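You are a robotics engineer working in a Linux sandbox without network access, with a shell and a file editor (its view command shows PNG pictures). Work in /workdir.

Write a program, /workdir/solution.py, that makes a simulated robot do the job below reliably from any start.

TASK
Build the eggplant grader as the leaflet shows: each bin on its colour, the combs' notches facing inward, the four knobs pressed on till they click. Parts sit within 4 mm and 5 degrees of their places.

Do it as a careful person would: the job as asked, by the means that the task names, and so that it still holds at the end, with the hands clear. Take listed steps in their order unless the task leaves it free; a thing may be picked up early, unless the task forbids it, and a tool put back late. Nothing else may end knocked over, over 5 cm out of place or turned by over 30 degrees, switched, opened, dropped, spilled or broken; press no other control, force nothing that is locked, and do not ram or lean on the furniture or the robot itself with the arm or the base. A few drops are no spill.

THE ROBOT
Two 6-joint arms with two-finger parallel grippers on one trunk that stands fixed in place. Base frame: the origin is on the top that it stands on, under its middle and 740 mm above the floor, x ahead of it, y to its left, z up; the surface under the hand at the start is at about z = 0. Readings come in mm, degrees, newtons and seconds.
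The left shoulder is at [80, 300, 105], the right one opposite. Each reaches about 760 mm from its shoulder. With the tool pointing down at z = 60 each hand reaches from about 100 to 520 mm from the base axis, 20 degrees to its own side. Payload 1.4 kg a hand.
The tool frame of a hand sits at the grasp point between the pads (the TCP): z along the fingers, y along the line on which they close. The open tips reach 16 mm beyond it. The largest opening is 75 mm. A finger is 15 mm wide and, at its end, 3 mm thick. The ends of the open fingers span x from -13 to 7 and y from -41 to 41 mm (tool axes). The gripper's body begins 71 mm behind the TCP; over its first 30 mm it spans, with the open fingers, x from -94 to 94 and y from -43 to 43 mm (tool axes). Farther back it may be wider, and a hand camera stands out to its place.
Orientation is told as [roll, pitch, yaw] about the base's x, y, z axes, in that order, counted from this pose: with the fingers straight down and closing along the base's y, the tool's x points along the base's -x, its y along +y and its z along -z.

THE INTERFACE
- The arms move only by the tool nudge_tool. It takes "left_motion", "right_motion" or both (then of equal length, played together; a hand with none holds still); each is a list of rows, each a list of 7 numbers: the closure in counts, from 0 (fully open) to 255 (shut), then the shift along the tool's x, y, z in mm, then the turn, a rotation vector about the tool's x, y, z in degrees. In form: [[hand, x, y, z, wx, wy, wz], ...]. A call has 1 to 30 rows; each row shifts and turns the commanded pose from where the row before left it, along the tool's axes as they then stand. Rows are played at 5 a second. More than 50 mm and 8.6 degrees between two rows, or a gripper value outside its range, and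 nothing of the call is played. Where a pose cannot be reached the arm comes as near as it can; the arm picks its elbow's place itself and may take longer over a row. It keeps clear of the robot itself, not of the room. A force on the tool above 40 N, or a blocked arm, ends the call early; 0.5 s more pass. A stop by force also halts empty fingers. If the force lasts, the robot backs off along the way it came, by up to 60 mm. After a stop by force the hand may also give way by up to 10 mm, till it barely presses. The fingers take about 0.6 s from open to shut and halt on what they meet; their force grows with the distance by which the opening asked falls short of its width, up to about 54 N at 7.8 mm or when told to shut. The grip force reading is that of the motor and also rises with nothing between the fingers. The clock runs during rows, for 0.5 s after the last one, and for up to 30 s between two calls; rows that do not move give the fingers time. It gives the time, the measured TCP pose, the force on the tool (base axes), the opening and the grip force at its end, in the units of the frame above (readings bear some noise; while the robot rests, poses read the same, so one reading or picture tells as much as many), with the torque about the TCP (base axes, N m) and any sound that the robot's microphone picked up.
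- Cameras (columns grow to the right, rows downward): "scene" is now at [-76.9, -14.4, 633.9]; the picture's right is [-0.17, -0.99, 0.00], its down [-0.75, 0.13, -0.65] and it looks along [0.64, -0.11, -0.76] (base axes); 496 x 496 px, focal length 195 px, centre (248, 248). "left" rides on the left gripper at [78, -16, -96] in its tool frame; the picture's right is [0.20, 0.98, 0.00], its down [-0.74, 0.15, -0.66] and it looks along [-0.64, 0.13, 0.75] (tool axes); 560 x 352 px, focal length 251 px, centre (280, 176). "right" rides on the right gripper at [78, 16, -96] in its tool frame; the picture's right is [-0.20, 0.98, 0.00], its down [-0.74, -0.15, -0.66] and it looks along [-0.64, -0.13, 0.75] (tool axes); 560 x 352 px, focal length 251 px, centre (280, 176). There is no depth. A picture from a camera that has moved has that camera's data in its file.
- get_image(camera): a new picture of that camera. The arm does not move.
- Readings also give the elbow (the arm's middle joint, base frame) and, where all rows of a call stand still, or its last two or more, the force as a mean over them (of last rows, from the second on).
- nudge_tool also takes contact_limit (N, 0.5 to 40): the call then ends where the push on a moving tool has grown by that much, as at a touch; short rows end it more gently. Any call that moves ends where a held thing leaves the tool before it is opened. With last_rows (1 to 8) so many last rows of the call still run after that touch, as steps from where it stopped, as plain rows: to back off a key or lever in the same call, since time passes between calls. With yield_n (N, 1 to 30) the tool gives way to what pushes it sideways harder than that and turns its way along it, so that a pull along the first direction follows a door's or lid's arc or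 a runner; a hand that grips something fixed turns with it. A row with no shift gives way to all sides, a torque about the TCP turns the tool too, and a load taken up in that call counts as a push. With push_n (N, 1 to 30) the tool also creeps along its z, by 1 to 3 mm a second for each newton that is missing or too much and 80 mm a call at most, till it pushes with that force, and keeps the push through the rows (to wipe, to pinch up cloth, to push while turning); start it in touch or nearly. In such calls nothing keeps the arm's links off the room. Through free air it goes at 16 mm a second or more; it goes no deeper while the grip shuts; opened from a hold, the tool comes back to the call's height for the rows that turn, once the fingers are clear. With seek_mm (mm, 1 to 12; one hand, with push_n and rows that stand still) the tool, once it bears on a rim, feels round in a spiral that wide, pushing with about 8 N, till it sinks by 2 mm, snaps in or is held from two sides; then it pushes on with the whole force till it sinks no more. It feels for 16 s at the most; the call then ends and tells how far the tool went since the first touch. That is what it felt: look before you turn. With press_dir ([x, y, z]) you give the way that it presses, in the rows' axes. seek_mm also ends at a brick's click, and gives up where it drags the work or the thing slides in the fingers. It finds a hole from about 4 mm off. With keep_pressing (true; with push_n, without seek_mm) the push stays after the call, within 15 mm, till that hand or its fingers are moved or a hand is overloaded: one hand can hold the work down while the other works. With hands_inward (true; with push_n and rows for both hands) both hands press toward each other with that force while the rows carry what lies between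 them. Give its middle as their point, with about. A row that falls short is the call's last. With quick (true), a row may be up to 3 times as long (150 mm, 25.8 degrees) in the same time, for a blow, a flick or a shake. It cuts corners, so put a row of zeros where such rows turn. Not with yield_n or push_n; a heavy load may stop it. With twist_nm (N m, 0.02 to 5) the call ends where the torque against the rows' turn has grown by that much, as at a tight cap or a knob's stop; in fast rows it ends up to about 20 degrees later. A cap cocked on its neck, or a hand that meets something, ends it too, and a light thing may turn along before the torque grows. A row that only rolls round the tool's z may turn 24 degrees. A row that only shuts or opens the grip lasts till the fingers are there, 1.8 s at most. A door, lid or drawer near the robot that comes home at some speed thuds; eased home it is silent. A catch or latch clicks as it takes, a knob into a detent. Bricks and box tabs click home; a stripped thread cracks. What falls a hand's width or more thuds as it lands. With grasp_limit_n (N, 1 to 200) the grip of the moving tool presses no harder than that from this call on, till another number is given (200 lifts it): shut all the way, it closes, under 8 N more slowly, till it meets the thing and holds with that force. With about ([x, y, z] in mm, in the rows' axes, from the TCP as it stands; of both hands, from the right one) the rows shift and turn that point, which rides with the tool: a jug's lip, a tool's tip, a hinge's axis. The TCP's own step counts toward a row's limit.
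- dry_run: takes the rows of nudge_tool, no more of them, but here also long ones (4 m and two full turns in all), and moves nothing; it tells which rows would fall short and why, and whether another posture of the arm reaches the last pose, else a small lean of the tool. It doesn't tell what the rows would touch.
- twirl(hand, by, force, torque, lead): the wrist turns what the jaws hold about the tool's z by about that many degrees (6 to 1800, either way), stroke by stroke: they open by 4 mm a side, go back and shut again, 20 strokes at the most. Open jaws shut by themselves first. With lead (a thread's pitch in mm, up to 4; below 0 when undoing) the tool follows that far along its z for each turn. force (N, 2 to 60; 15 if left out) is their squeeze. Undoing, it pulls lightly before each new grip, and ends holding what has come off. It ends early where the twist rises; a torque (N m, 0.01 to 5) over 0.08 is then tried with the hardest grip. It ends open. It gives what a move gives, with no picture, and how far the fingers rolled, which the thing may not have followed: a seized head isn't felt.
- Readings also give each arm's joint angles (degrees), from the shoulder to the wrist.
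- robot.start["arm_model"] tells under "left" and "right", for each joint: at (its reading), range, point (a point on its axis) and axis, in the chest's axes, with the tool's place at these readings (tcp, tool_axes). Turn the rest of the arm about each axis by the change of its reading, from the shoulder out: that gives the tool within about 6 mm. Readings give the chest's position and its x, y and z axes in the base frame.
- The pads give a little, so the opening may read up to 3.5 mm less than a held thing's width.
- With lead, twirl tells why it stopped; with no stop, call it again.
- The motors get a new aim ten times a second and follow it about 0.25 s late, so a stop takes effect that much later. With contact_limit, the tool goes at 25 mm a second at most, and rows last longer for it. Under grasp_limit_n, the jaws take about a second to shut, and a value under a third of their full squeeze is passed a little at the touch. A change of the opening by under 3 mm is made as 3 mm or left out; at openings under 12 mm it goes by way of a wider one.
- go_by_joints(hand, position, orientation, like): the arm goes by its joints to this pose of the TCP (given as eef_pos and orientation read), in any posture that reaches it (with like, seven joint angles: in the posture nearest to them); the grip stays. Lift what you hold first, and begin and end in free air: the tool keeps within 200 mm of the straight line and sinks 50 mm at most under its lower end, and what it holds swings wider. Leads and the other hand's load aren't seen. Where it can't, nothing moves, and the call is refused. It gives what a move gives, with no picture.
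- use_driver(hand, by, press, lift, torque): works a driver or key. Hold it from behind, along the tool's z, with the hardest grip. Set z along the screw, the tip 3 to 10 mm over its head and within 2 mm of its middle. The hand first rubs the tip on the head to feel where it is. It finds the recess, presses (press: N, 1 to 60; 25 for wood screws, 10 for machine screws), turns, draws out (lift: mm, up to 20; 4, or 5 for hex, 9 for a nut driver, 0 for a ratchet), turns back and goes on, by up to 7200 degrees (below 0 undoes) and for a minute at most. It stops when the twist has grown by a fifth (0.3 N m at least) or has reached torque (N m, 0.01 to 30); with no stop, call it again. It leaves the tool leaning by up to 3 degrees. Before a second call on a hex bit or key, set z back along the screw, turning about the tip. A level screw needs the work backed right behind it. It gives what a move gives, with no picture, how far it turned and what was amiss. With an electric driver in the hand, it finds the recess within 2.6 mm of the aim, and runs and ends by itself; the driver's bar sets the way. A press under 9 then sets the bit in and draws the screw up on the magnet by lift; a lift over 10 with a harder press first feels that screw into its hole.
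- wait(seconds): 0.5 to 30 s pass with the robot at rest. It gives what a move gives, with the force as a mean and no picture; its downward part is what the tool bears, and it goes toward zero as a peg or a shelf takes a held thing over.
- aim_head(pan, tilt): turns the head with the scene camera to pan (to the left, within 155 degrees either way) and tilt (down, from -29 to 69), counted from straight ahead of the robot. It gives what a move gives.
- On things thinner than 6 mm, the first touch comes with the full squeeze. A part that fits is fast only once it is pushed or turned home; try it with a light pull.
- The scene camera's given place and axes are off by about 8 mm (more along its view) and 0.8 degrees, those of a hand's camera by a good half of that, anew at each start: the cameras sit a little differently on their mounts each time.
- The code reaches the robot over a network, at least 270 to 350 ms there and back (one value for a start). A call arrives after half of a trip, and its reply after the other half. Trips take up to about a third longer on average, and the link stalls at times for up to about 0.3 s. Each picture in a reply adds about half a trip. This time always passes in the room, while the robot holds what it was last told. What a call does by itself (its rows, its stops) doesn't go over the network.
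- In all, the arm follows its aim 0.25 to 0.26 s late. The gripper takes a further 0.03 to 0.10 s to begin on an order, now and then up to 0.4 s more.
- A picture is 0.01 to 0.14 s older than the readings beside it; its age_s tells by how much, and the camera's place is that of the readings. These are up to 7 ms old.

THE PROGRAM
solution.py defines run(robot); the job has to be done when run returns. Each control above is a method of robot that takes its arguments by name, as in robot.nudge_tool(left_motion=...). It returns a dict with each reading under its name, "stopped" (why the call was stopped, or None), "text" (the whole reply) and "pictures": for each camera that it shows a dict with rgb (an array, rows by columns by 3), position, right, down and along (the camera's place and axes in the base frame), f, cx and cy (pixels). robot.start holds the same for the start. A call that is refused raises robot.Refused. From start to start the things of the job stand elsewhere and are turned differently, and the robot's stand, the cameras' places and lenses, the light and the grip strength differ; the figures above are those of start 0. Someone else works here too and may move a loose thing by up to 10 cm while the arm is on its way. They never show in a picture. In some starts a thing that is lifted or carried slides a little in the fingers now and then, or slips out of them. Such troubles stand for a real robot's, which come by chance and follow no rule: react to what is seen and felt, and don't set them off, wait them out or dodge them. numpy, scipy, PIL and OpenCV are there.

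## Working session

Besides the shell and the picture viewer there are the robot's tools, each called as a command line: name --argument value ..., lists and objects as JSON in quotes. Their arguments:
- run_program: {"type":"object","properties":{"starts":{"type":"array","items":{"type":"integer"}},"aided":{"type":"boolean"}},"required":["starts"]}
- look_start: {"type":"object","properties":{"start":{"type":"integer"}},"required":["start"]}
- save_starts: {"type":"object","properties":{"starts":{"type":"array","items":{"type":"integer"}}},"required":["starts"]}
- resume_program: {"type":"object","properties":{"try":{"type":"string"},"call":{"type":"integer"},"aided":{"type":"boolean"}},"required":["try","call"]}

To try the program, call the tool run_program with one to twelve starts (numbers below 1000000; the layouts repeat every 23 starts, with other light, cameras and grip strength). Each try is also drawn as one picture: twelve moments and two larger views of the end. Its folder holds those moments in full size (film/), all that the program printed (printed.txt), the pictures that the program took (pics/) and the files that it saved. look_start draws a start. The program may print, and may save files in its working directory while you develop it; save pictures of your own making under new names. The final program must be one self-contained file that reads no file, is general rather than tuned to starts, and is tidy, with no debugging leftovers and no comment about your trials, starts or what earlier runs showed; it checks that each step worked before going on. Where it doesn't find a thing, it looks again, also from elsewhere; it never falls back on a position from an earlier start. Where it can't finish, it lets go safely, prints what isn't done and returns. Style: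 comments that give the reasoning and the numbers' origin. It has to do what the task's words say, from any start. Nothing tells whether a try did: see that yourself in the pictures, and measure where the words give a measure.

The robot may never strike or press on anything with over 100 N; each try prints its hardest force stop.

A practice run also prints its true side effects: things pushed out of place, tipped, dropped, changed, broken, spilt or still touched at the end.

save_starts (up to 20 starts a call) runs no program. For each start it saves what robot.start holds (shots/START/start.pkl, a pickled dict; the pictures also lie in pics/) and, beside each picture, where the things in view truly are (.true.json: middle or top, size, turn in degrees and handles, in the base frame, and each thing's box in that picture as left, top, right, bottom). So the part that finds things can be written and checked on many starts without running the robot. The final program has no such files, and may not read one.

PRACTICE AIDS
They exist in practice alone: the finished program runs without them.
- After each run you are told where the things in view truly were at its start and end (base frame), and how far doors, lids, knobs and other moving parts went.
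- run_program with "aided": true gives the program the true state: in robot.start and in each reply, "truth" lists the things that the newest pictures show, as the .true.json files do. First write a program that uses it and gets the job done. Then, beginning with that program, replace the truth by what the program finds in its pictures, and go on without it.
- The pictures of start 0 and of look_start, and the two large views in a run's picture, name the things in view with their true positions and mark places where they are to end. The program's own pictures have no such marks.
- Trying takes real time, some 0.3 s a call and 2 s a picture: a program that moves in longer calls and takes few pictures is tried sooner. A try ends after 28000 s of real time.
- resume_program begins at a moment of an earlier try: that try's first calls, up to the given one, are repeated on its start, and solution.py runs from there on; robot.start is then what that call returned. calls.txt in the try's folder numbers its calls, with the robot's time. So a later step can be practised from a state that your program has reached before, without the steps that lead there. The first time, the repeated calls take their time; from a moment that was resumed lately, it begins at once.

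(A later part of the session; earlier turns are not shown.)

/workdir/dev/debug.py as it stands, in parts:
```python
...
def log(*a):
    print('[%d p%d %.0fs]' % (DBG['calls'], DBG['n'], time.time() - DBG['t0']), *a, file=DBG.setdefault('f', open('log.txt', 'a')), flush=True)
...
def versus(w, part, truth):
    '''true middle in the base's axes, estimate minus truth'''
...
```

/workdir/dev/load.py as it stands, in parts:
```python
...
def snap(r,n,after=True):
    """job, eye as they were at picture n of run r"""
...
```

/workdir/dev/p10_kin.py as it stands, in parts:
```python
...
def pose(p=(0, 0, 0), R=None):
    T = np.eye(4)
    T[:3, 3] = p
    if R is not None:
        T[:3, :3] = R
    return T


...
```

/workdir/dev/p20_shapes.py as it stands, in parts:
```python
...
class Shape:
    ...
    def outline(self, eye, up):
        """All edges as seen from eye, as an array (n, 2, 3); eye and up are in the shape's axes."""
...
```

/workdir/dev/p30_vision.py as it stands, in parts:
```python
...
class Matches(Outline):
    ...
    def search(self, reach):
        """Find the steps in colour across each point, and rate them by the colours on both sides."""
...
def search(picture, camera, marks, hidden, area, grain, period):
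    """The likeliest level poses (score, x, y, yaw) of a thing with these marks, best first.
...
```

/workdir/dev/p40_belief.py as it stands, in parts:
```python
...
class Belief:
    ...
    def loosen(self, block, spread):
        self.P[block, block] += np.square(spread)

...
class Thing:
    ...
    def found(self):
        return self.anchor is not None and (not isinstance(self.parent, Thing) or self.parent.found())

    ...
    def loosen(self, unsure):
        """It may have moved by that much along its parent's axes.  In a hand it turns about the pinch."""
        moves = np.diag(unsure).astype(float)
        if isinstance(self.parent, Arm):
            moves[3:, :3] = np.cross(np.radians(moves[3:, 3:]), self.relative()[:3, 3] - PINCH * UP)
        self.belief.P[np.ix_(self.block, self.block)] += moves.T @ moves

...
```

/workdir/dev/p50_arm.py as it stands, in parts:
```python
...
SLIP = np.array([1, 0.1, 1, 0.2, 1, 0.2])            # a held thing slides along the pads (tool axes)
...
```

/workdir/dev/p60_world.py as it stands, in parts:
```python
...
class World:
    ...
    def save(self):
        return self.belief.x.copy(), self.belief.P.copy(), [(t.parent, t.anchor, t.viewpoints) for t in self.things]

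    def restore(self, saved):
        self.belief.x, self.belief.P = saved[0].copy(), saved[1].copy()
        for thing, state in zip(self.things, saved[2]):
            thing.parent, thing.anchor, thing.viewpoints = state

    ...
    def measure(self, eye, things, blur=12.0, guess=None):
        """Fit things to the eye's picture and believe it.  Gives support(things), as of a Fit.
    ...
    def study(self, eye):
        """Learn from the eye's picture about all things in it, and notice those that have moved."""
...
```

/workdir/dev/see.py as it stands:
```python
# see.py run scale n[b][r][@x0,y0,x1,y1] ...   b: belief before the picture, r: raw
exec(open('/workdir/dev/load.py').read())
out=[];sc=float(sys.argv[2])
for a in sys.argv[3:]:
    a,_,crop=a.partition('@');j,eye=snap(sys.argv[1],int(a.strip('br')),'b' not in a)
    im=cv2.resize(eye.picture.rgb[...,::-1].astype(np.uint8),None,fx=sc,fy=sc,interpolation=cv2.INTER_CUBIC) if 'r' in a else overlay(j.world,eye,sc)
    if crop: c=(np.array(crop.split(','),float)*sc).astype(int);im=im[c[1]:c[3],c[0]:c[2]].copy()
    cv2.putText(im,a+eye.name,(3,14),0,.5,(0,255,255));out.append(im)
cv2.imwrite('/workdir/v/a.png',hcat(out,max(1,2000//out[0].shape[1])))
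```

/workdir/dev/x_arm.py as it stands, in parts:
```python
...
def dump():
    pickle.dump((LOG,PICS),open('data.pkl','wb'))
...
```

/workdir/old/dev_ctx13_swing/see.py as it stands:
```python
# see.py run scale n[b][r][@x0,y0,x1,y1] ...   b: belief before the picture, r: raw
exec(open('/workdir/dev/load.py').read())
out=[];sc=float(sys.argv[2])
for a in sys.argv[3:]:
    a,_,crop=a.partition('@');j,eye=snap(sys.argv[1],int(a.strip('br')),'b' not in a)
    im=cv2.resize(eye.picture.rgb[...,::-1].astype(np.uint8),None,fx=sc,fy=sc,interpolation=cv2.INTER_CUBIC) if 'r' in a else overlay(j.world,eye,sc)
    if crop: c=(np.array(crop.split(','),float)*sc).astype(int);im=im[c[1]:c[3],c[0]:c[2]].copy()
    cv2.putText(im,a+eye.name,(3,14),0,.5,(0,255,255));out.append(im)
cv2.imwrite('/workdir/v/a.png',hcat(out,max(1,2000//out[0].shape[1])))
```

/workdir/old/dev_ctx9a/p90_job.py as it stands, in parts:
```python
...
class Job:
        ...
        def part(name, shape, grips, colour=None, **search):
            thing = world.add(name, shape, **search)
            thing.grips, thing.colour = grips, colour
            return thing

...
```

View /workdir/v/a.png

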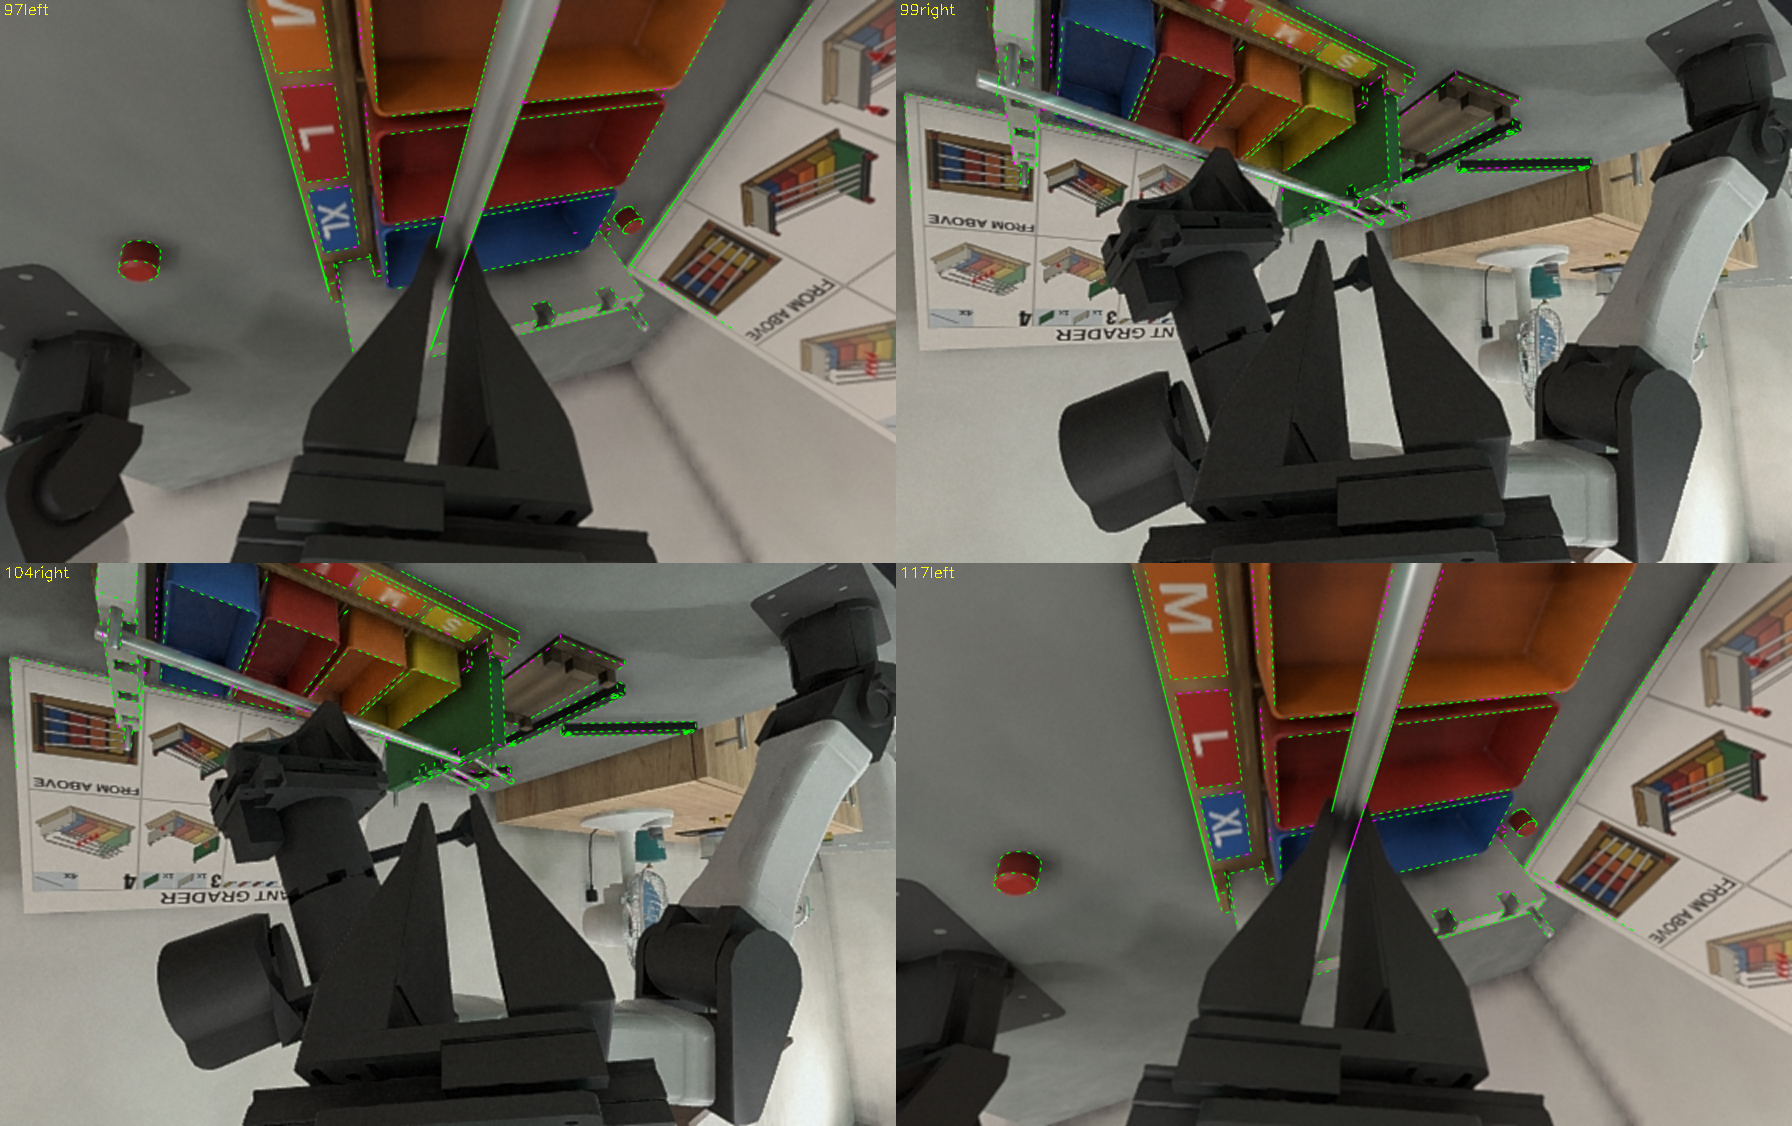

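```bash
cd /workdir && grep -n "SLIP\|PIVOT" dev/p[0-9]*.py | cut -c1-200; cat > dev/t_hov.py <<'EOF'
import re,glob,numpy as np,sys
np.set_printoptions(precision=1,suppress=True,linewidth=170)
rows={}
for d in sorted(sum([glob.glob('runs/%03d_start*'%int(r)) for r in sys.argv[1:]],[])):
    kind=None;last=None;first=False;lift=None
    for l in open(d+'/log.txt'):
        m=re.search(r'INSTALL (\w+ \w+|\w+) ',l)
        if m: kind=m[1].split()[-1] if m[1].split()[-1] in('bin','comb','bar') else m[1].split()[0];first=True;lift=None;held=False
        if ' move ' in l and 'via' in l: first=False
        if 'held width' in l: held=True
        m=re.search(r'\]\s+TRUE .*est-true \[(.*?)\]',l)
        if m:
            last=np.array(m[1].split(),float)
            if kind and held and lift is None: lift=last
        if 'hover 0' in l and first and last is not None:
            rows.setdefault(kind,[]).append((d[5:].replace('start',''),l.split()[1],lift,last));first=False
for k,v in rows.items():
    e=np.abs([x[3] for x in v]);print(k,len(v),'50/90/97%',*np.percentile(e,[50,90,97],axis=0))
    for x in v:
        if np.abs(x[3]).max()>{'rod':4.0}.get(k,2.6): print('   ',*x)
EOF
python3 dev/t_hov.py 30 31 36
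```

```text
dev/p50_arm.py:17:SLIP = np.array([1, 0.1, 1, 0.2, 1, 0.2])            # a held thing slides along the pads (tool axes)
dev/p50_arm.py:18:PIVOT = np.array([0.2, 0.05, 0.2, 0.2, 1.5, 0.2])    # but a light touch only turns it between them
dev/p50_arm.py:80:                self.held.loosen(SLIP * min(0.08 + 0.02 * moved, 0.6))
dev/p60_world.py:213:            attempts.append(lambda: loosened(thing, 5 * SLIP if thing.parent in self.arms else spread(4, 3, 2, 2)))
dev/p85_fitter.py:155:            part.loosen(2 * SLIP)
dev/p85_fitter.py:252:        part.loosen(PIVOT)
bin 150 50/90/97% [0.3 0.5 0.3] [0.9 1.4 0.8] [1.8 1.7 1. ]
    030_81 p76 [1.7 1.7 1.6] [-2.7  1.8 -1.4]
comb 71 50/90/97% [0.5 0.5 0.4] [1.2 1.6 0.9] [1.4 2.  1.9]
    031_83 p76 [-0.8 -3.  10.5] [-2.8 -2.4  2. ]
    031_88 p83 [-0.5  1.  -0.2] [-0.8 -2.7  0.3]
rod 143 50/90/97% [0.7 0.7 0.5] [2.3 2.1 1.4] [4.3 2.5 2. ]
    031_90 p107 [-1.3  0.9  0.5] [ 4.1 -0.1 -2.3]
    031_90 p133 [-1.8  1.4  0.5] [-9.8  0.2  0. ]
    031_90 p154 [-39.4  -4.5   3.9] [-39.4  -4.5   3.9]
    036_102 p90 [-0.3  0.1  1.8] [14.2 -2.3 -3.4]
    036_106 p103 [-2.7  0.9 -0.2] [-4.4 -0.4  0. ]
    036_112 p99 [1.4 1.8 0.2] [-8.3  2.  -0.6]
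bar 69 50/90/97% [0.9 0.5 0.4] [1.6 1.3 0.9] [1.7 1.5 1.1]
knob 141 50/90/97% [0.7 0.5 0.6] [1.6 1.4 1.3] [1.9 1.7 2.4]
    030_72 p25 [ 1.6 -0.5  1. ] [ 1.1 -3.1  0.7]
    030_73 p249 [ 2.1 -0.7  0.7] [1.3 1.4 3.6]
    030_74 p244 None [-0.9 -2.9  1.8]
    031_82 p219 [1.2 2.3 0.9] [-0.8 -1.5  4.1]
    031_86 p227 [0.6 2.9 1.4] [-1.3 -1.1  2.8]
    036_109 p231 [2.2 1.6 0.4] [-0.8 -1.8  2.7]
```

```bash
cd /workdir && awk -F'[][ ]' '$2>=250 && $2<=281' runs/036_start102/log.txt | grep -E "TRUE|INSTALL| move |look|hover|ENDS" | sed -E 's/ +/ /g; s/ [0-9]+s\]/]/' | cut -c1-120 | head -40; grep -n "def rod_shape" -A14 dev/p25_parts.py; grep -n "    def round\|    def rod\|    def cylinder" -A22 dev/p20_shapes.py; python3 dev/see.py 36_102 1.6 85 87 89 90
```

```text
[254 p85] TRUE [-345. 263. 49.] z[43.0, 55.0] tilt 90 | est-true [-0.3 0.1 1.8] z 45.0 56.6
[254 p85] look left base greenco rodrest rod rod rod rod knob 
[258 p86] TRUE [ -3. -62. 156.] z[136.0, 176.0] tilt 96 | est-true [-0. -2. 0.4] z 138.3 174.6
[258 p86] look left leaflet base orangeb redbin bluebin whiteco rod 
[261 p87] TRUE [ -3. -62. 156.] z[136.0, 176.0] tilt 96 | est-true [13.1 -2.5 -2.6] z 133.1 173.7
[261 p87] look right leaflet base yellowb orangeb redbin bluebin greenco whiteco rodrest rod rod rod rod knob knob knob 
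[263 p88] TRUE [-16. -61. 125.] z[105.0, 145.0] tilt 96 | est-true [14.1 -2.2 -1.8] z 102.4 144.0
[263 p88] look left leaflet base orangeb redbin bluebin whiteco rod 
[264 p89] TRUE [-16. -61. 125.] z[105.0, 145.0] tilt 96 | est-true [14.7 -2. -2.5] z 102.1 142.9
[264 p89] look right leaflet base yellowb orangeb redbin bluebin greenco whiteco rodrest rod rod rod rod knob knob 
[267 p90] TRUE [-18. -59. 119.] z[98.0, 140.0] tilt 96 | est-true [14.2 -2.3 -3.4] z 93.9 137.3
[267 p90] look right leaflet base yellowb orangeb redbin bluebin greenco whiteco rodrest rod rod rod rod knob knob 
[267 p90] hover 0 aim [ 0. 4.5 14.4] is [ 0. 4. 13.1 -0. 3. 22.9]
[269 p91] TRUE [-19. -59. 112.] z[92.0, 133.0] tilt 96 | est-true [14.2 -2.4 -3.1] z 87.0 130.7
[269 p91] look right leaflet base yellowb orangeb redbin bluebin greenco whiteco rodrest rod rod rod rod knob knob 
[269 p91] ENDS IN 1 [ 0.1 5.5 6.3 -0.8 4.4 16.3]
[272 p92] TRUE [-13. -60. 110.] z[90.0, 129.0] tilt 95 | est-true [14.9 -1.4 -4. ] z 87.5 124.4
[272 p92] look right leaflet base yellowb orangeb redbin bluebin greenco whiteco rodrest rod rod rod rod knob knob 
[272 p92] ENDS IN 2 [-0.3 -1.8 6.8 1. -2. 9.9]
[278 p93] TRUE [ -8. -56. 89.] z[49.0, 128.0] tilt 104 | est-true [ 7.6 -6.6 7. ] z 75.2 116.8
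[278 p93] look left leaflet base orangeb redbin bluebin whiteco rod 
[279 p94] TRUE [ -8. -56. 89.] z[49.0, 128.0] tilt 104 | est-true [ 7.2 -0.6 -1.4] z 54.9 120.3
[279 p94] look right leaflet base yellowb orangeb redbin bluebin greenco whiteco rodrest rod rod rod rod knob knob knob 
[279 p94] AGAINST right rod TRUE [ -8. -56. 89.] z[49.0, 128.0] tilt 104 | est-true [ 7.2 -0.6 -1.4] z 54.9 120.3
[279 p94] AGAINST left rod TRUE [ -8. -56. 89.] z[49.0, 128.0] tilt 104 | est-true [ 7.2 -0.6 -1.4] z 54.9 120.3
179:def rod_shape():
180-    shape = Shape()
181-    ends = [ring((0, 0, y), ROD_RADIUS)[:, [0, 2, 1]] for y in (-ROD_HALF, ROD_HALF)]
182-    shape.solid(np.concatenate(ends), "steel")
183-    shape.rounds.append((np.array([0, -ROD_HALF, 0]), np.array([0, ROD_HALF, 0]), ROD_RADIUS))
184-    for end in ends:
185-        shape.line(end, closed=True)
186-    shape.mark((-5, 5), (-ROD_HALF, ROD_HALF), (0,), "steel", 7, 4)
187-    return shape
188-
189-
190-def rack_shape():
191-    shape = Shape()
192-    shape.block((-11, 11), (-84.4, 84.4), (0, 4.5), "brown")
193-    width, floor, top = (-61.3, 61.3), RACK_HEIGHT - ROD_RADIUS, 17.5
```

View /workdir/v/a.png

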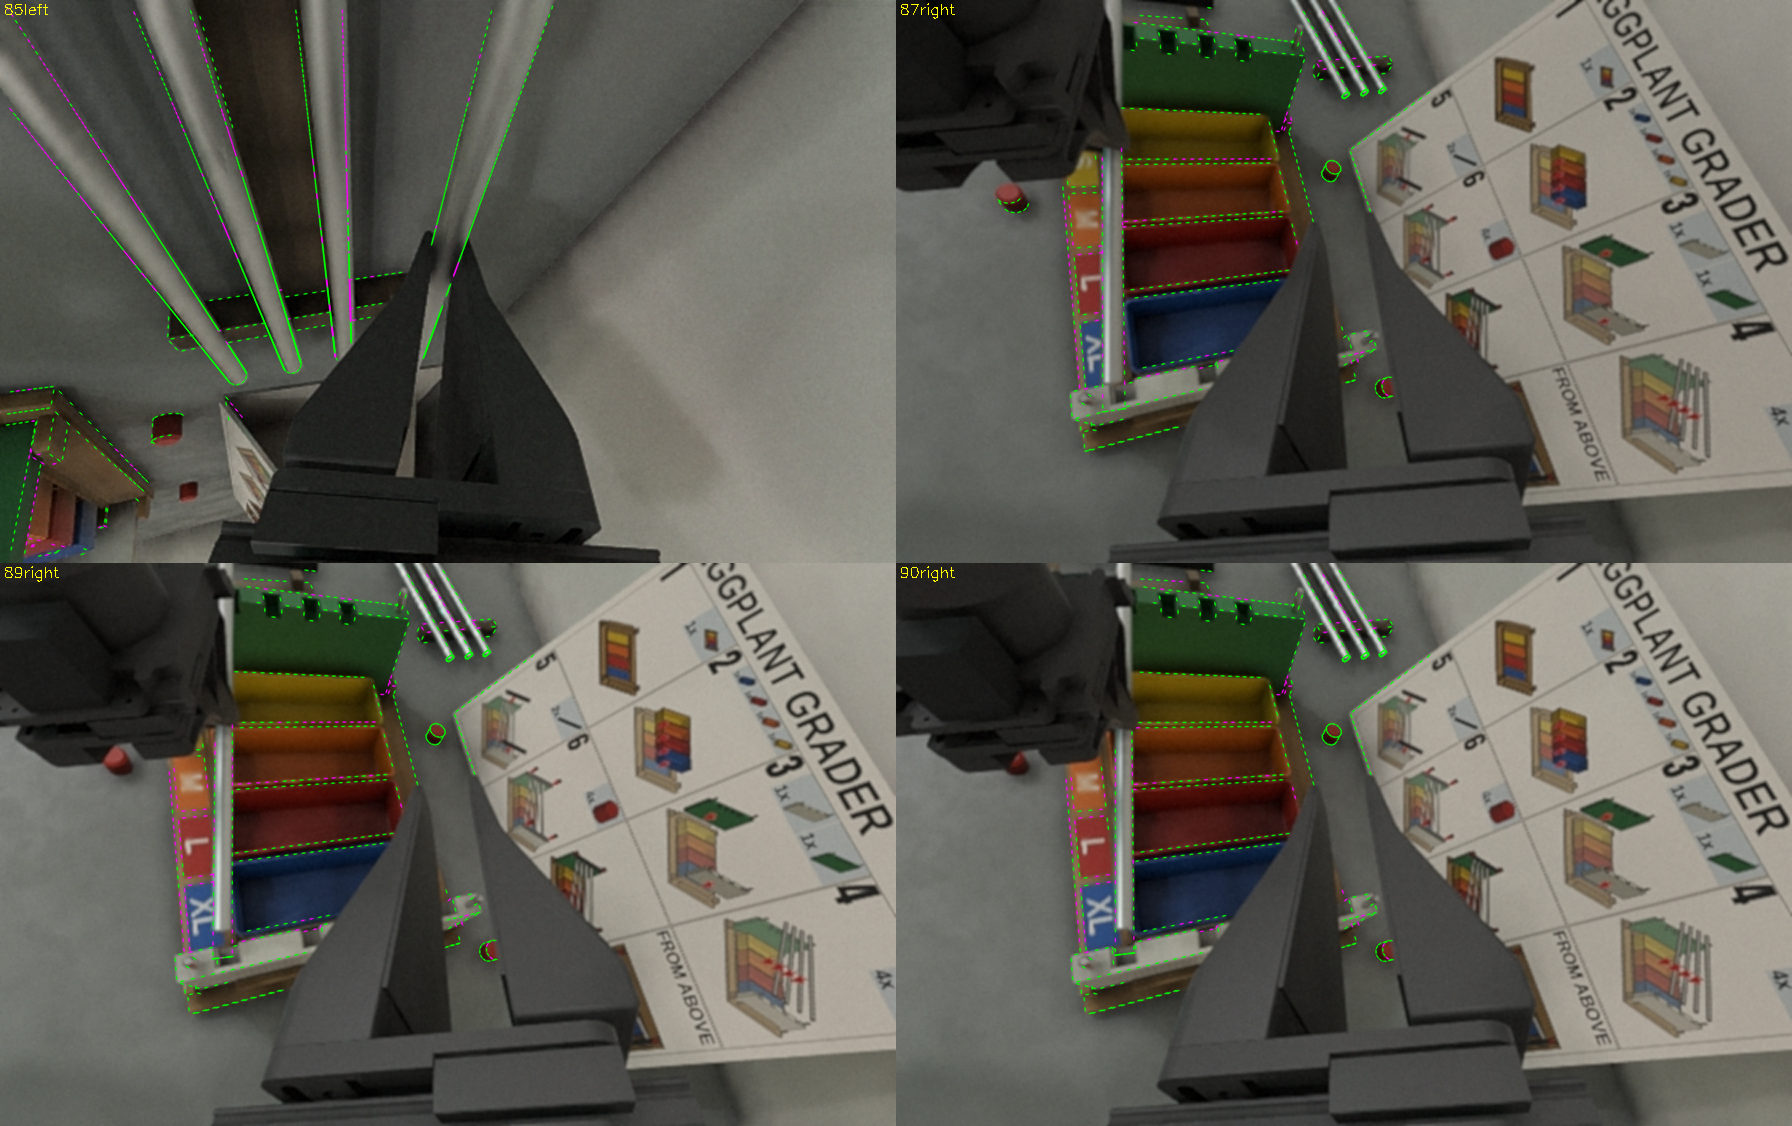

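```bash
cd /workdir && cat > dev/t_hov2.py <<'EOF'
import re,glob,numpy as np,sys
np.set_printoptions(precision=1,suppress=True,linewidth=170)
n=0
for d in sorted(sum([glob.glob('runs/%03d_start*'%int(r)) for r in sys.argv[1:]],[])):
    seq=None
    for l in open(d+'/log.txt'):
        if 'INSTALL' in l: seq=[] if 'INSTALL rod' in l else None;held=False
        if seq is None: continue
        if ' move ' in l and 'via' in l: seq=None;continue
        if 'held width' in l: held=True
        m=re.search(r'p(\d+) \d+s\]\s+TRUE .*est-true \[(.*?)\]',l)
        if m and held: seq.append([int(m[1]),float(m[2].split()[0]),''])
        m=re.search(r'p(\d+) \d+s\]\s+look (\w)',l)
        if m and seq and seq[-1][0]==int(m[1]): seq[-1][2]=m[2]
        if 'hover 0' in l:
            n+=1
            if seq and max(abs(s[1]) for s in seq)>3.6: print(d[5:].replace('start',''),' '.join('%s%d:%.1f'%(s[2],s[0],s[1]) for s in seq))
            seq=None
print(n)
EOF
python3 dev/t_hov2.py 25 26 29 30 31 36
```

```text
025_2 l104:-0.7 l105:-6.4 r106:-4.0 l107:-3.4 r108:-2.7 r109:-1.8
025_2 l130:-3.4 l131:-0.7 r132:4.5 l133:3.1 r134:1.2 r135:-1.0 r136:-0.5 r137:-0.1
025_5 l148:-3.4 l149:-4.7 r150:-1.0 l151:-2.1 r152:-1.1 r153:-0.8
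025_5 l172:-5.2 l173:-5.1 r174:-1.2 l175:-2.4 r176:-1.4 r177:-0.2 r178:-0.1
025_7 l133:-3.8 l134:-0.7 r135:0.7 l136:1.1 r137:0.1 r138:0.0
025_8 l110:-2.3 l111:-1.3 r112:-0.4 l113:0.5 r114:4.3 r115:2.7 r116:2.7 r117:3.2
025_9 l153:3.7 l154:0.8 r155:0.0 l156:-0.2 r157:-0.0 r158:-0.2
026_12 l128:-2.3 l129:-2.2 r130:0.5 l131:-0.9 r132:-8.9 r133:-9.4 r134:-9.8
026_14 l108:-4.1 l109:-1.5 r110:-0.6 l111:-0.7 r112:-0.8 r113:-0.6
026_16 l86:-4.4 l87:-1.5 r88:0.4 l89:-1.4 r90:-1.5 r91:0.2
026_16 l98:-4.1 l99:-2.0 r100:0.7 l101:-1.4 r102:-0.8 r103:-0.3 r104:-0.9
026_16 l111:-4.2 l112:-1.8 r113:-0.1 l114:-2.3 r115:-1.4 r116:-0.3
026_18 l99:-1.0 l100:1.4 r101:6.5 l102:5.4 r103:4.2 r104:4.9
026_21 l101:-4.3 l102:-4.1 r103:-0.4 l104:-1.4 r105:0.1 r106:0.8
029_46 r164:-3.3 r165:-3.9 l166:-4.6 r167:-4.3 l168:-4.4 l169:-5.1
029_49 l162:-4.7 l163:1.7 r164:-1.4 l165:-1.4 r166:-0.3 r167:0.4
029_49 l191:-6.3 l192:3.1 r193:0.8 l194:-1.2 r195:-0.7 r196:1.3
029_55 l165:1.9 l166:0.8 r167:-5.4 l168:-6.4 r169:-7.4 r170:-6.2
029_56 l144:-5.5 l145:-2.9 r146:0.4 l147:-1.7 r148:-0.8 r149:0.6
029_56 l172:-5.2 l173:-2.6 r174:0.0 l175:-1.6 r176:-0.1 r177:0.3
029_56 l184:-4.9 l185:-2.1 r186:2.4 l187:-0.1 r188:0.5 r189:3.0
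029_57 l145:-4.0 l146:-1.2 r147:0.4 l148:-0.1 r149:0.0 r150:-0.0 r151:-0.6
029_58 l168:-0.1 l169:2.8 r170:3.0 l171:4.3 r172:4.9 r173:2.9
029_61 l177:-2.1 l178:-1.6 r179:-3.4 l180:-1.8 r181:-2.4 r182:-5.1
030_73 l101:-0.2 l102:-2.6 r103:-4.0 l104:-2.7 r105:-1.3 r106:-2.4
030_74 l128:4.1 l129:4.6 r130:0.2 l131:1.4 r132:0.9 r133:-0.1
030_76 l100:-4.4 l101:0.7 r102:3.3 l103:2.3 r104:1.2 r105:1.4
030_76 l124:-3.9 l125:-1.5 r126:0.5 l127:-0.5 r128:-0.1 r129:-0.2
030_76 l136:-4.7 l137:-3.8 r138:-0.4 l139:-0.9 r140:-0.5 r141:-1.3
030_78 l130:5.4 l131:-2.0 r132:-0.9 l133:-2.6 r134:-2.3 r135:-1.4 r136:-1.6
030_78 l167:4.2 l168:-1.9 r169:-1.6 l170:-2.3 r171:-1.4 r172:-0.4
030_79 l104:-4.9 l105:-5.9 r106:-3.2 l107:-3.8 r108:-1.7 r109:-1.0
030_79 l116:-3.1 l117:-4.3 r118:0.2 l119:-1.7 r120:-1.2 r121:0.0
030_81 l133:-0.0 l134:0.3 r135:2.7 l136:4.0 r137:1.8 r138:0.2
031_100 l106:-3.8 l107:-0.6 r108:0.6 l109:-0.0 r110:0.4 r111:0.7
031_100 l118:-3.7 l119:-1.1 r120:1.7 l121:1.1 r122:0.8 r123:1.8 r124:1.9
031_82 l99:-4.4 l100:-1.1 r101:0.7 l102:-0.4 r103:0.2 r104:-0.1
031_82 l111:-4.8 l112:2.7 r113:0.3 l114:0.1 r115:-0.2 r116:-1.2 r117:-1.6
031_82 l124:-3.8 l125:-2.8 r126:-0.7 l127:-0.9 r128:0.1 r129:-1.2
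031_83 l132:-5.1 l133:-0.6 r134:-1.2 l135:-1.5 r136:-0.8 r137:-0.2
031_84 l251:-5.0 l252:1.4 r253:1.5 l254:0.8 r255:0.9 r256:0.4
031_87 l117:-1.2 l118:-3.8 r119:-1.2 l120:-2.5 r121:-0.8 r122:0.0
031_89 l102:-3.8 l103:0.5 r104:2.8 l105:3.1 r106:2.0 r107:0.5 r108:1.0
031_90 l101:-1.3 l102:-0.3 r103:-0.3 l104:-0.1 r105:3.4 r106:0.5 r107:4.1
031_90 l127:-1.8 l128:-1.5 r129:-9.8 l130:-9.6 r131:-9.4 r132:-11.3 r133:-9.8
031_90 l153:-39.4
031_91 l127:-4.6 l128:-2.2 r129:-1.3 l130:-0.5 r131:0.1 r132:-0.7
036_101 l121:4.3 l122:-2.0 r123:-1.0 l124:-1.9 r125:-0.7 r126:-0.7
036_101 l135:4.0 l136:-4.6 r137:-1.0 l138:-1.9 r139:-1.3 r140:-0.4
036_102 l85:-0.3 l86:-0.0 r87:13.1 l88:14.1 r89:14.7 r90:14.2
036_103 l104:-3.9 l105:-2.2 r106:-0.1 l107:-0.2 r108:-0.5 r109:-0.2
036_104 l109:-2.0 l110:0.9 r111:-2.0 l112:-3.9 r113:-3.2 r114:-1.3
036_104 l121:-3.1 l122:-5.0 r123:0.2 l124:-1.4 r125:-0.4 r126:0.3
036_105 l85:-5.5 l86:1.2 r87:0.5 l88:-0.1 r89:0.8 r90:0.1
036_105 l101:-4.6 l102:-0.2 r103:0.4 l104:-0.2 r105:0.2 r106:-0.1
036_105 l114:-4.7 l115:-1.2 r116:2.4 l117:1.3 r118:1.1 r119:1.7
036_105 l126:-4.7 l127:-2.1 r128:-2.2 l129:-2.4 r130:-1.1 r131:-1.5 r132:-0.5
036_106 l98:-2.7 l99:-1.8 r100:-3.6 l101:-3.3 r102:-3.5 r103:-4.4
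036_106 l112:-4.8 l113:-0.6 r114:-2.5 l115:-1.7 r116:-1.6 r117:-3.0
036_107 l157:-4.8 l158:0.1 r159:0.5 l160:-0.8 r161:-0.7 r162:-0.2
036_107 l169:-5.4 l170:1.8 r171:3.3 l172:0.9 r173:0.5 r174:1.7
036_107 l181:-3.7 l182:-0.2 r183:-0.2 l184:-2.1 r185:-0.9 r186:-0.7
036_107 l193:-5.5 l194:0.0 r195:8.5 l196:5.0 r197:4.0 r198:2.7 r199:2.2 r200:3.7
036_109 l140:-4.6 l141:-3.9 r142:0.1 l143:0.4 r144:0.4 r145:-0.8
036_112 l94:1.4 l95:-1.0 r96:-6.9 l97:-4.8 r98:-5.9 r99:-8.3
261
```

```bash
cd /workdir && cat dev/p40_belief.py | sed -n 1,192p
```

```text
# ---------------------------------------------------------------------------
# What is believed: one Kalman filter over the arms' errors and the things' poses
# ---------------------------------------------------------------------------

class Belief:
    """Mean x and covariance P.  Functions of x come with the entries that they use."""

    def __init__(self):
        self.x, self.P = np.zeros(0), np.zeros((0, 0))

    def add(self, spread):
        block = len(self.x) + np.arange(len(spread))
        self.x = np.r_[self.x, np.zeros(len(spread))]
        self.P = block_diag(self.P, np.diag(np.square(spread)))
        return block

    def loosen(self, block, spread):
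        self.P[block, block] += np.square(spread)

    def fade(self, block, keep, spread):
        """Forget all but a share of what is known beyond the block's usual spread."""
        self.x[block] *= keep
        self.P[block] *= keep
        self.P[:, block] *= keep
        self.loosen(block, np.sqrt(1 - keep ** 2) * np.asarray(spread))

    def slopes(self, function, used):
        def of_used(values):
            x = self.x.copy()
            x[used] = values
            return function(x)

        A = np.zeros((len(function(self.x)), len(self.x)))
        A[:, used] = jacobian(of_used, self.x[used])
        return A

    def covariance(self, function, used):
        A = self.slopes(function, used)
        return A @ self.P @ A.T

    def directions(self, function, used):
        """Columns D such that x + D w, with w of unit spread, covers all that function can tell."""
        A = self.slopes(function, used)
        values, vectors = np.linalg.eigh(A @ self.P @ A.T)
        return self.P @ A.T @ vectors[:, values > 1e-5] / np.sqrt(values[values > 1e-5])

    def take(self, D, w, cov):
        self.x = self.x + D @ w
        self.P = self.P - D @ (np.eye(len(w)) - cov) @ D.T

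    def require(self, function, used):
        """Learn that function(x) is 0, give or take 1."""
        D = self.directions(function, used)
        w = np.zeros(D.shape[1])
        for _ in range(3):
            J = jacobian(lambda v: function(self.x + D @ v), w)
            H = J.T @ J + np.eye(len(w))
            w = w - np.linalg.solve(H, J.T @ function(self.x + D @ w) + w)
        self.take(D, w, np.linalg.inv(H))


def spread(across, up, tilt, yaw):
    """Spreads of a pose (mm, degrees) for a parent whose z is up."""
    return np.array([across, across, up, tilt, tilt, yaw], float)


def difference(A, B):
    """Shift and turn from pose B to pose A, along the axes that both are given in."""
    return np.r_[A[:3, 3] - B[:3, 3], rotvec(A[:3, :3] @ B[:3, :3].T)]


class Thing:
    """Something whose pose is believed relative to its parent: a thing, a hand, or the table (None)."""

    def __init__(self, belief, name, shape, grain=4.0, period=180.0, proof=0.55):
        self.belief, self.name, self.shape = belief, name, shape
        self.grain, self.period = grain, period      # step of a search for it; its yaw's period
        self.proof = proof                           # the share of its edges that makes sure of it
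        self.block = belief.add(np.zeros(6))
        self.parent = self.anchor = None
        self.last_pose = None                        # where it was when it was lost
        self.give = np.zeros(6)                      # how far it may move at a light touch
        self.seen = 0.0                              # the share of its edges, if the newest picture showed it there
        self.missed = False                          # whether a picture showed that it is not there
        self.confirmed = False                       # whether a hand's camera has shown it there
        self.fallen = False                          # whether it lies where it may be in the way
        self.viewpoints = []                         # from where it was seen lately, in its axes

    def found(self):
        return self.anchor is not None and (not isinstance(self.parent, Thing) or self.parent.found())

    def forget(self):
        if self.found():
            self.last_pose = self.pose()
        self.parent = self.anchor = None
        self.confirmed = self.missed = False

    def root(self):
        """What it lies on, or that lies on, down to the table."""
        return self.parent.root() if isinstance(self.parent, Thing) else self

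    def relative(self, x=None):
        v = (self.belief.x if x is None else x)[self.block]
        return pose(self.anchor[:3, 3] + v[:3], turn(v[3:]) @ self.anchor[:3, :3])

    def pose(self, x=None):
        return self.parent.pose(x) @ self.relative(x) if self.parent else self.relative(x)

    def middle(self):
        return apply(self.pose(), self.shape.middle())

    def used(self):
        return np.r_[self.block, self.parent.used()] if self.parent else self.block

    def put(self, parent, T, unsure):
        self.parent, self.anchor, self.viewpoints = parent, T, []
        self.belief.fade(self.block, 0.0, unsure)

    def attach(self, parent, turned=np.eye(4)):
        """Change the parent (and the own axes, for ones that look alike), keeping what is known."""
        def relative(x):
            return (inv(parent.pose(x)) if parent else np.eye(4)) @ self.pose(x) @ turned

        belief, anchor = self.belief, relative(self.belief.x)
        F = np.eye(len(belief.x))
        F[self.block] = belief.slopes(lambda x: difference(relative(x), anchor), uses(self, parent))
        belief.P = F @ belief.P @ F.T
        belief.x[self.block] = 0
        self.parent, self.anchor, self.viewpoints = parent, anchor, []

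    def loosen(self, unsure):
        """It may have moved by that much along its parent's axes.  In a hand it turns about the pinch."""
        moves = np.diag(unsure).astype(float)
        if isinstance(self.parent, Arm):
            moves[3:, :3] = np.cross(np.radians(moves[3:, 3:]), self.relative()[:3, 3] - PINCH * UP)
        self.belief.P[np.ix_(self.block, self.block)] += moves.T @ moves

    def rests_at(self, place, play):
        """Learn that it has sunk into a place on its parent, where it has so many mm of play."""
        def off(x):
            T = self.relative(x)
            return np.r_[(T - place)[:3, 3] / [play, play, 0.15], (T - place)[2, :2] / np.radians(0.1)]

        if self.relative()[:2, 1] @ place[:2, 1] < 0:          # one end looks like the other
            place = place @ flat(0, 0, 180)
        self.belief.require(off, self.block)


class Part(Thing):
    """A thing that is to be built in."""

    def __init__(self, belief, name, shape, grips, colour=None, topples=(), **search):
        """topples: the tilts about its y, from upright, at which it may come to rest after a fall."""
        super().__init__(belief, name, shape, **search)
        self.grips, self.colour, self.topples = grips, colour, topples
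        self.faces = np.array([np.eye(3)] + [rot("z", yaw) @ rot("y", -tilt) for tilt in topples for yaw in (0, 180)])
        self.failures = []                           # the Moves that went wrong, or None where there was none

    def toppled(self):
        return bool(self.topples) and self.pose()[2, 2] < 0.7


def uses(*owners):
    return np.unique(np.concatenate([owner.used() for owner in owners if owner]))


class Head:
    """The scene camera."""

    name = "scene"

    def __init__(self, belief, start):
        self.belief = belief
        self.picture = Picture(start["pictures"]["scene"])
        self.mount = belief.add([6, 6, 9, 0.8, 0.8, 0.8])          # as the interface tells
        self.play = belief.add(np.zeros(6))
        self.trunk = belief.add([6, 6, 0, 0, 0, 2.5])              # the arms' frame is a little off the head's

    def note_picture(self, picture):
        self.picture = picture

    def camera(self, x=None):
        x = self.belief.x if x is None else x
        return twist(x[self.trunk]) @ self.picture.camera @ twist(x[self.mount] + x[self.play])

    def used(self):
        return np.r_[self.mount, self.play, self.trunk]

    def shake(self, share=1.0):
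        self.belief.fade(self.play, 0.0, share * np.array([1, 1, 1, 0.2, 0.2, 0.2]))
```

```bash
cd /workdir && cat dev/replay.py; sed -n 1,135p dev/p50_arm.py
```

```text
# python3 dev/replay.py RUN from_snap to_snap [-v] : replay the belief's events with the present code; errors of the part at work
exec(open('/workdir/dev/load.py').read())
DRAWN = []
def error_of(w, part, truth):
    v = versus(w, part, truth)
    return None if not v else np.array(v.split('est-true')[1].split(']')[0].strip(' [').split(), float)
def replay(r, first, last, show=None):
    d = run_dir(r); ev = pickle.load(open(d + '/events.pkl', 'rb')); j, eye = snap(r, first); w = j.world
    k = max(i for i, e in enumerate(ev) if e['n'] == first and e['name'] in ('study', 'find', 'verify', 'align') or e['n'] < first) + 1
    part = None; out = []
    for n in range(1, 6): versus(w, w.things[2], pickle.load(open(d + '/snap/%03d.pkl' % n, 'rb'))['truth'])
    for e in ev[k:]:
        if e['n'] > last or e['n'] == last and e['name'] == 'snap': break
        args = [_deref(j, v) for v in e['args']]; kw = {n: _deref(j, v) for n, v in e['kw'].items()}
        for a, h in zip(w.arms, e['held']): a.held = _deref(j, h)
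        w.at_work = [_deref(j, t) for t in e['at_work']]
        if e['name'] == 'snap':
            s = pickle.load(open(d + '/snap/%03d.pkl' % (e['n'] + 1), 'rb')); args[1].note_picture(Picture(s['pic'])); continue
        if e['name'] == 'verdict': continue
        if e['name'] == 'note': args[1] = dict(args[1], text='')
        if e['name'] == 'loosen' and np.array_equal(args[1], [1, .1, 1, .2, 1, .2]) and 'PIVOT' in globals():
            args[0].loosen(PIVOT); continue
        getattr(args[0], e['name'])(*args[1:], **kw)
        for a in sys.argv:
            if e['name'] == 'study' and a.startswith('-d%d@' % e['n']):
                *c, sc = np.array(a.split('@')[1].split(','), float); c = (np.array(c) * sc).astype(int)
                DRAWN.append(overlay(w, args[1], sc)[c[1]:c[3], c[0]:c[2]]); cv2.imwrite('/workdir/v/a.png', hcat(DRAWN, max(1, 1900 // DRAWN[0].shape[1])))
        if e['name'] == 'study' and w.at_work:
            part = w.at_work[0]; err = error_of(w, part, s['truth'])
            if err is not None and (part.parent in w.arms or part.root() is j.base):
                out.append((e['n'], part.name, err))
                if show: print(e['n'], args[1].name[0], part.name, err, 'ends z', apply(part.pose(), [(0, part.shape.low[1], 0), (0, part.shape.high[1], 0)])[:, 2], 'MISSED' * part.missed)
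    return out
def summary(out):
    for name in dict.fromkeys(n.split()[-1] for _, n, _ in out):
        E = np.array([e for _, n, e in out if n.split()[-1] == name])
        print('  %-5s n%3d mean %s rms %s max %s' % (name, len(E), E.mean(0), np.sqrt((E ** 2).mean(0)), np.abs(E).max(0)))
if __name__ == '__main__' and sys.argv[0].endswith('replay.py'):
    summary(replay(sys.argv[1], int(sys.argv[2]), int(sys.argv[3]), '-v' in sys.argv))


# ---------------------------------------------------------------------------
# An arm: where its tool truly is, and how to get it somewhere
# ---------------------------------------------------------------------------

# The true joint angles differ from the read ones (degrees; from pictures of a known board) by
JOINT_OFFSET = [2.0, 2.0, 2.0, 3.0, 2.5, 3.0]        # a fixed amount,
SAG = np.array([0, 0.06, 0.16, 0.15, 0.4, 0.4])      # this much for each N m of weight,
DRIFT = np.array([0.15, 0.15, 0.2, 0.25, 0.2, 0.25])  # a rest that changes with the posture,
PLAY = np.array([0.12, 0.03, 0.03, 0.04, 0.06, 0.08])  # and backlash, anew after each move.
LINK_MASSES = (1.4, 1.0, 0.5, 0.9)                   # kg: upper arm, forearm, wrist, hand
FRICTION_LAG = [0.2, 0.35, 0.35, 0.4, 0.3, 0.3]      # degrees that a joint trails its command
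MOST_LEAD = np.array([0.5, 0.6, 0.7, 1.0, 0.8, 1.0])  # degrees that may be learnt on top of that
STIFFNESS = np.radians([80, 80, 80, 10, 10, 10])     # N m a degree, from pressing on the table
PUSH_STEP = 2.5                                      # N a row: the joints keep pace with each other
SLIP = np.array([1, 0.1, 1, 0.2, 1, 0.2])            # a held thing slides along the pads (tool axes)
PIVOT = np.array([0.2, 0.05, 0.2, 0.2, 1.5, 0.2])    # but a light touch only turns it between them


class Mishap(Exception):
    """A step did not go as planned."""


def weight_moments(hand, q):
    """Moment of the arm's own weight about each joint (N m)."""
    T, points, axes = chain(hand, q)
    centres = [points[1:3].mean(0), points[2:4].mean(0), points[3], apply(T, (-44, 0, -110))]
    moments = np.zeros(6)
    for centre, mass, last in zip(centres, LINK_MASSES, (1, 2, 3, 5)):
        about = np.cross(centre - points, -9.81e-3 * mass * UP)
        moments[:last + 1] += (about * axes).sum(1)[:last + 1]
    return moments


class Arm:
    """Joint angles are the true ones unless they are called read."""

    def __init__(self, robot, belief, hand, on_reply):
        self.robot, self.belief, self.name, self.on_reply = robot, belief, hand, on_reply
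        self.picture = Picture(robot.start["pictures"][hand])
        self.command = read_pose(robot.start, hand)
        self.command_known = False
        self.given_mount = inv(self.command) @ self.picture.camera
        self.read = read_joints(robot.start, hand)
        self.closure = 0
        self.held, self.held_width = None, 0.0
        self.offset = belief.add(JOINT_OFFSET)
        self.sag = belief.add(0.6 * SAG + 0.03)
        self.foot = belief.add([4, 4, 5, 0.8, 0.8, 0])
        self.drift = belief.add(DRIFT)
        self.play = belief.add(PLAY)
        self.tool = belief.add([0.7, 0.7, 1.5, 0.15, 0.15, 0.15])
        self.mount = belief.add([3, 3, 6, 0.5, 0.5, 0.5])        # as the interface tells
        self.lead = np.zeros(6)                                  # what the command needs on top
        self.lag = np.array(FRICTION_LAG)
        self.lift = self.lifting = 0.0                           # upward force of the fingers: wanted, commanded
        self.note(robot.start)

    # --- where it is

    def note(self, reading):
        self._note_pose(read_pose(reading, self.name), read_joints(reading, self.name))
        self.width = reading[self.name + "_width"]
        self.force = np.array(reading[self.name + "_wrist_force"], float)

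    def note_picture(self, picture):
        self.picture = picture
        self._note_pose(picture.camera @ inv(self.given_mount), self.read)

    def _note_pose(self, T, otherwise):
        read = ik(self.name, T)                                  # finer than the angles' own reading
        if np.isnan(read).any():
            read = otherwise
        moved = np.abs(read - self.read).max()
        if moved > 0.2:
            self.belief.fade(self.drift, np.exp(-(moved / 40) ** 1.5), DRIFT)
            self.belief.fade(self.play, np.exp(-moved), PLAY)
            if self.held:
                self.held.loosen(SLIP * min(0.08 + 0.02 * moved, 0.6))
        self.read, self.moments = read, weight_moments(self.name, read)

    def error(self, x, moments):
        return x[self.offset] + x[self.drift] + x[self.play] + (SAG + x[self.sag]) * moments

    def joints(self, x=None):
        return self.read + self.error(self.belief.x if x is None else x, self.moments)

    def flange(self, x=None):
        return twist((self.belief.x if x is None else x)[self.tool])

    def root(self, x=None):
        axis = pose(ARM_AXIS[self.name])
        return axis @ twist((self.belief.x if x is None else x)[self.foot]) @ inv(axis)

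    def pose(self, x=None):
        return self.root(x) @ fk(self.name, self.joints(x)) @ self.flange(x)

    def chain(self, q):
        """As chain(), with all that is known about this arm."""
        root, (T, points, axes) = self.root(), chain(self.name, q)
        return root @ T @ self.flange(), apply(root, points), axes @ root[:3, :3].T

    def lens(self, x=None):
        """The camera in the tool's axes."""
        return self.given_mount @ twist((self.belief.x if x is None else x)[self.mount])

    def camera(self, x=None):
        return self.pose(x) @ self.lens(x)

    def used(self):
        return np.r_[self.offset, self.sag, self.foot, self.drift, self.play, self.tool, self.mount]

    def shake(self, share=1.0):
        self.belief.loosen(self.drift, share * DRIFT)

    def solve(self, T):
        return ik(self.name, inv(self.root()) @ T @ inv(self.flange()))

    def gripping(self):
        return self.width > self.held_width / 2

    def opening(self):
        return round(4 * float(self.width)) / 4

    @contextmanager
    def imagined_at(self, q):
        """For as long as this lasts, believe that the joints are at q."""
        read, self.read = self.read, self.read + q - self.joints()
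        try:
            yield
        finally:
            self.read = read

    def balls(self):
```

```bash
cd /workdir && rm -rf old/dev_ctx14a && mkdir old/dev_ctx14a && cp dev/*.py old/dev_ctx14a/ && cat > dev/t_closer.py <<'EOF'
exec(open('/workdir/dev/load.py').read())
import re
res=[]
def down(part,mm):
    g=np.r_[mm*part.parent.pose()[2,:3],0,0,0];part.belief.P[np.ix_(part.block,part.block)]+=np.outer(g,g)
def err(w,part,truth):
    v=versus(w,part,truth)
    return np.full(3,np.nan) if not v else np.array(v.split('est-true')[1].split(']')[0].strip(' [').split(),float)
def closer(w,eye,thing):
    if thing.parent not in w.arms: return 0.5
    saved=w.save();row=[]
    for k in range(3):
        if k==1: thing.loosen(SLIP+[0,0,0,.8,4,.8]);down(thing,5)
        if k==2: thing.loosen(5*SLIP)
        s=w.measure(eye,[thing])()[1];row.append((s,err(w,thing,CUR[2])));w.restore(saved)
    res.append((CUR[0],CUR[1],eye is thing.parent,thing.name,row));return 0.5
World._look_closer=closer
for d in sorted(glob.glob('runs/%s_start*'%sys.argv[1])):
    r='%d_%s'%(int(d[5:8]),d.split('start')[1])
    for f in sorted(glob.glob(d+'/snap/[0-9][0-9][0-9].pkl')):
        n=int(f[-7:-4]);s=pickle.load(open(f,'rb'))
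        if n<6:
            j,eye=snap(r,n);versus(j.world,j.bins[0],s['truth'])
        held=[a['held'] for a in s['state']['arms'] if a['held'] is not None]
        if not held or s['eye']=='scene': continue
        j,eye=snap(r,n,False);w=j.world;part=w.things[held[0]]
        if not part.found(): continue
        w2=snap(r,n,True)[0].world
        if len(w2.outline(eye,[part]).body)<10: continue
        j,eye=snap(r,n,False)
        CUR=(r,n,s['truth']);w.at_work=[part];w.study(eye)
    pickle.dump(res,open('dev/closer%s.pkl'%sys.argv[1],'wb'))
EOF
(OMP_NUM_THREADS=1 python3 dev/t_closer.py 031 & OMP_NUM_THREADS=1 python3 dev/t_closer.py 036; wait); echo done
```

```text
Still running in the background as job /tmp/bash_jobs.1000/a86460545837 (pid 14951).
```

```bash
cd /workdir; cat /tmp/bash_jobs.1000/a86460545837/rc 2>/dev/null; tail -3 /tmp/bash_jobs.1000/a86460545837/stderr; ps aux | grep t_closer | grep -v grep | wc -l; ls -la dev/closer*.pkl
```

```text
0
0
-rw-r--r-- 1 agent agent 25541 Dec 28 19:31 dev/closer031.pkl
-rw-r--r-- 1 agent agent 10154 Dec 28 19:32 dev/closer036.pkl
```

```bash
cd /workdir && python3 - <<'EOF'
import pickle,numpy as np
np.set_printoptions(precision=0,suppress=True,linewidth=190)
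res=pickle.load(open('dev/closer031.pkl','rb'))+pickle.load(open('dev/closer036.pkl','rb'))
print(len(res),{k:sum(x[3].endswith(k) for x in res) for k in('bin','comb','rod','bar','knob')})
for r,n,own,name,row in res:
    s=[x[0] for x in row]
    if max(s[1:])-0.12>max(s[0],0.4) and s[0]<0.55:
        print(r,n,'own' if own else 'wat',name.split()[-1],*['%.2f %s'%(a,str(e).replace('.','').replace('  ',' ')) for a,e in row])
EOF
```

```text
168 {'bin': 106, 'comb': 10, 'rod': 9, 'bar': 1, 'knob': 42}
31_82 113 wat rod 0.52 [-0 2 -0] 0.75 [ 1 2 -1] 0.72 [ 0 3 -2]
31_82 114 own rod 0.32 [ 0 1 -2] 0.63 [ 0 1 -2] 0.64 [ 0 1 -1]
31_82 218 wat knob 0.52 [-0 -1 1] 0.72 [-0 -1 4] 0.72 [-0 -1 4]
31_83 71 wat comb 0.42 [-1 -2 12] 0.54 [-1 -3 3] 0.57 [-2 -2 3]
31_86 224 wat knob 0.26 [-0 -1 -1] 0.54 [-1 -1 3] 0.59 [-1 -1 3]
31_90 104 own rod 0.50 [-0 -0 0] 0.66 [-0 -0 0] 0.65 [-0 -0 0]
31_90 160 wat rod 0.52 [-39 -4  2] 0.72 [-32 -2 -14] 0.71 [-30 -2 -4]
36_102 87 wat rod 0.48 [-1 -1 -0] 0.54 [-1 -1 -1] 0.69 [13 -3 -3]
36_102 190 wat knob 0.46 [ 0 -1 -0] 0.62 [ 0 -1 1] 0.54 [-0 1 3]
36_102 204 wat knob 0.51 [-0 -0 1] 0.63 [-0 -0 1] 0.58 [-0 -0 1]
36_102 224 wat knob 0.42 [-0 0 0] 0.55 [-0 0 1] 0.54 [-1 0 1]
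36_106 137 own bar 0.52 [-2 -1 10] 0.92 [-3 -0 -2] 0.91 [-4 2 -4]
36_106 220 wat knob 0.24 [-0 -0 -2] 0.69 [-1 -0 3] 0.62 [-1 -0 3]
36_106 221 own knob 0.19 [-1 1 2] 0.86 [-1 0 -2] 0.86 [-0 -2 -1]
36_108 225 wat knob 0.41 [-0 0 -1] 0.55 [-0 -0 2] 0.55 [-0 -0 2]
36_110 181 wat knob 0.55 [-1 -1 0] 0.74 [-1 -1 3] 0.74 [-1 -1 3]
36_110 216 wat knob 0.39 [-1 -1 -0] 0.55 [-1 1 1] 0.58 [-1 1 1]
```

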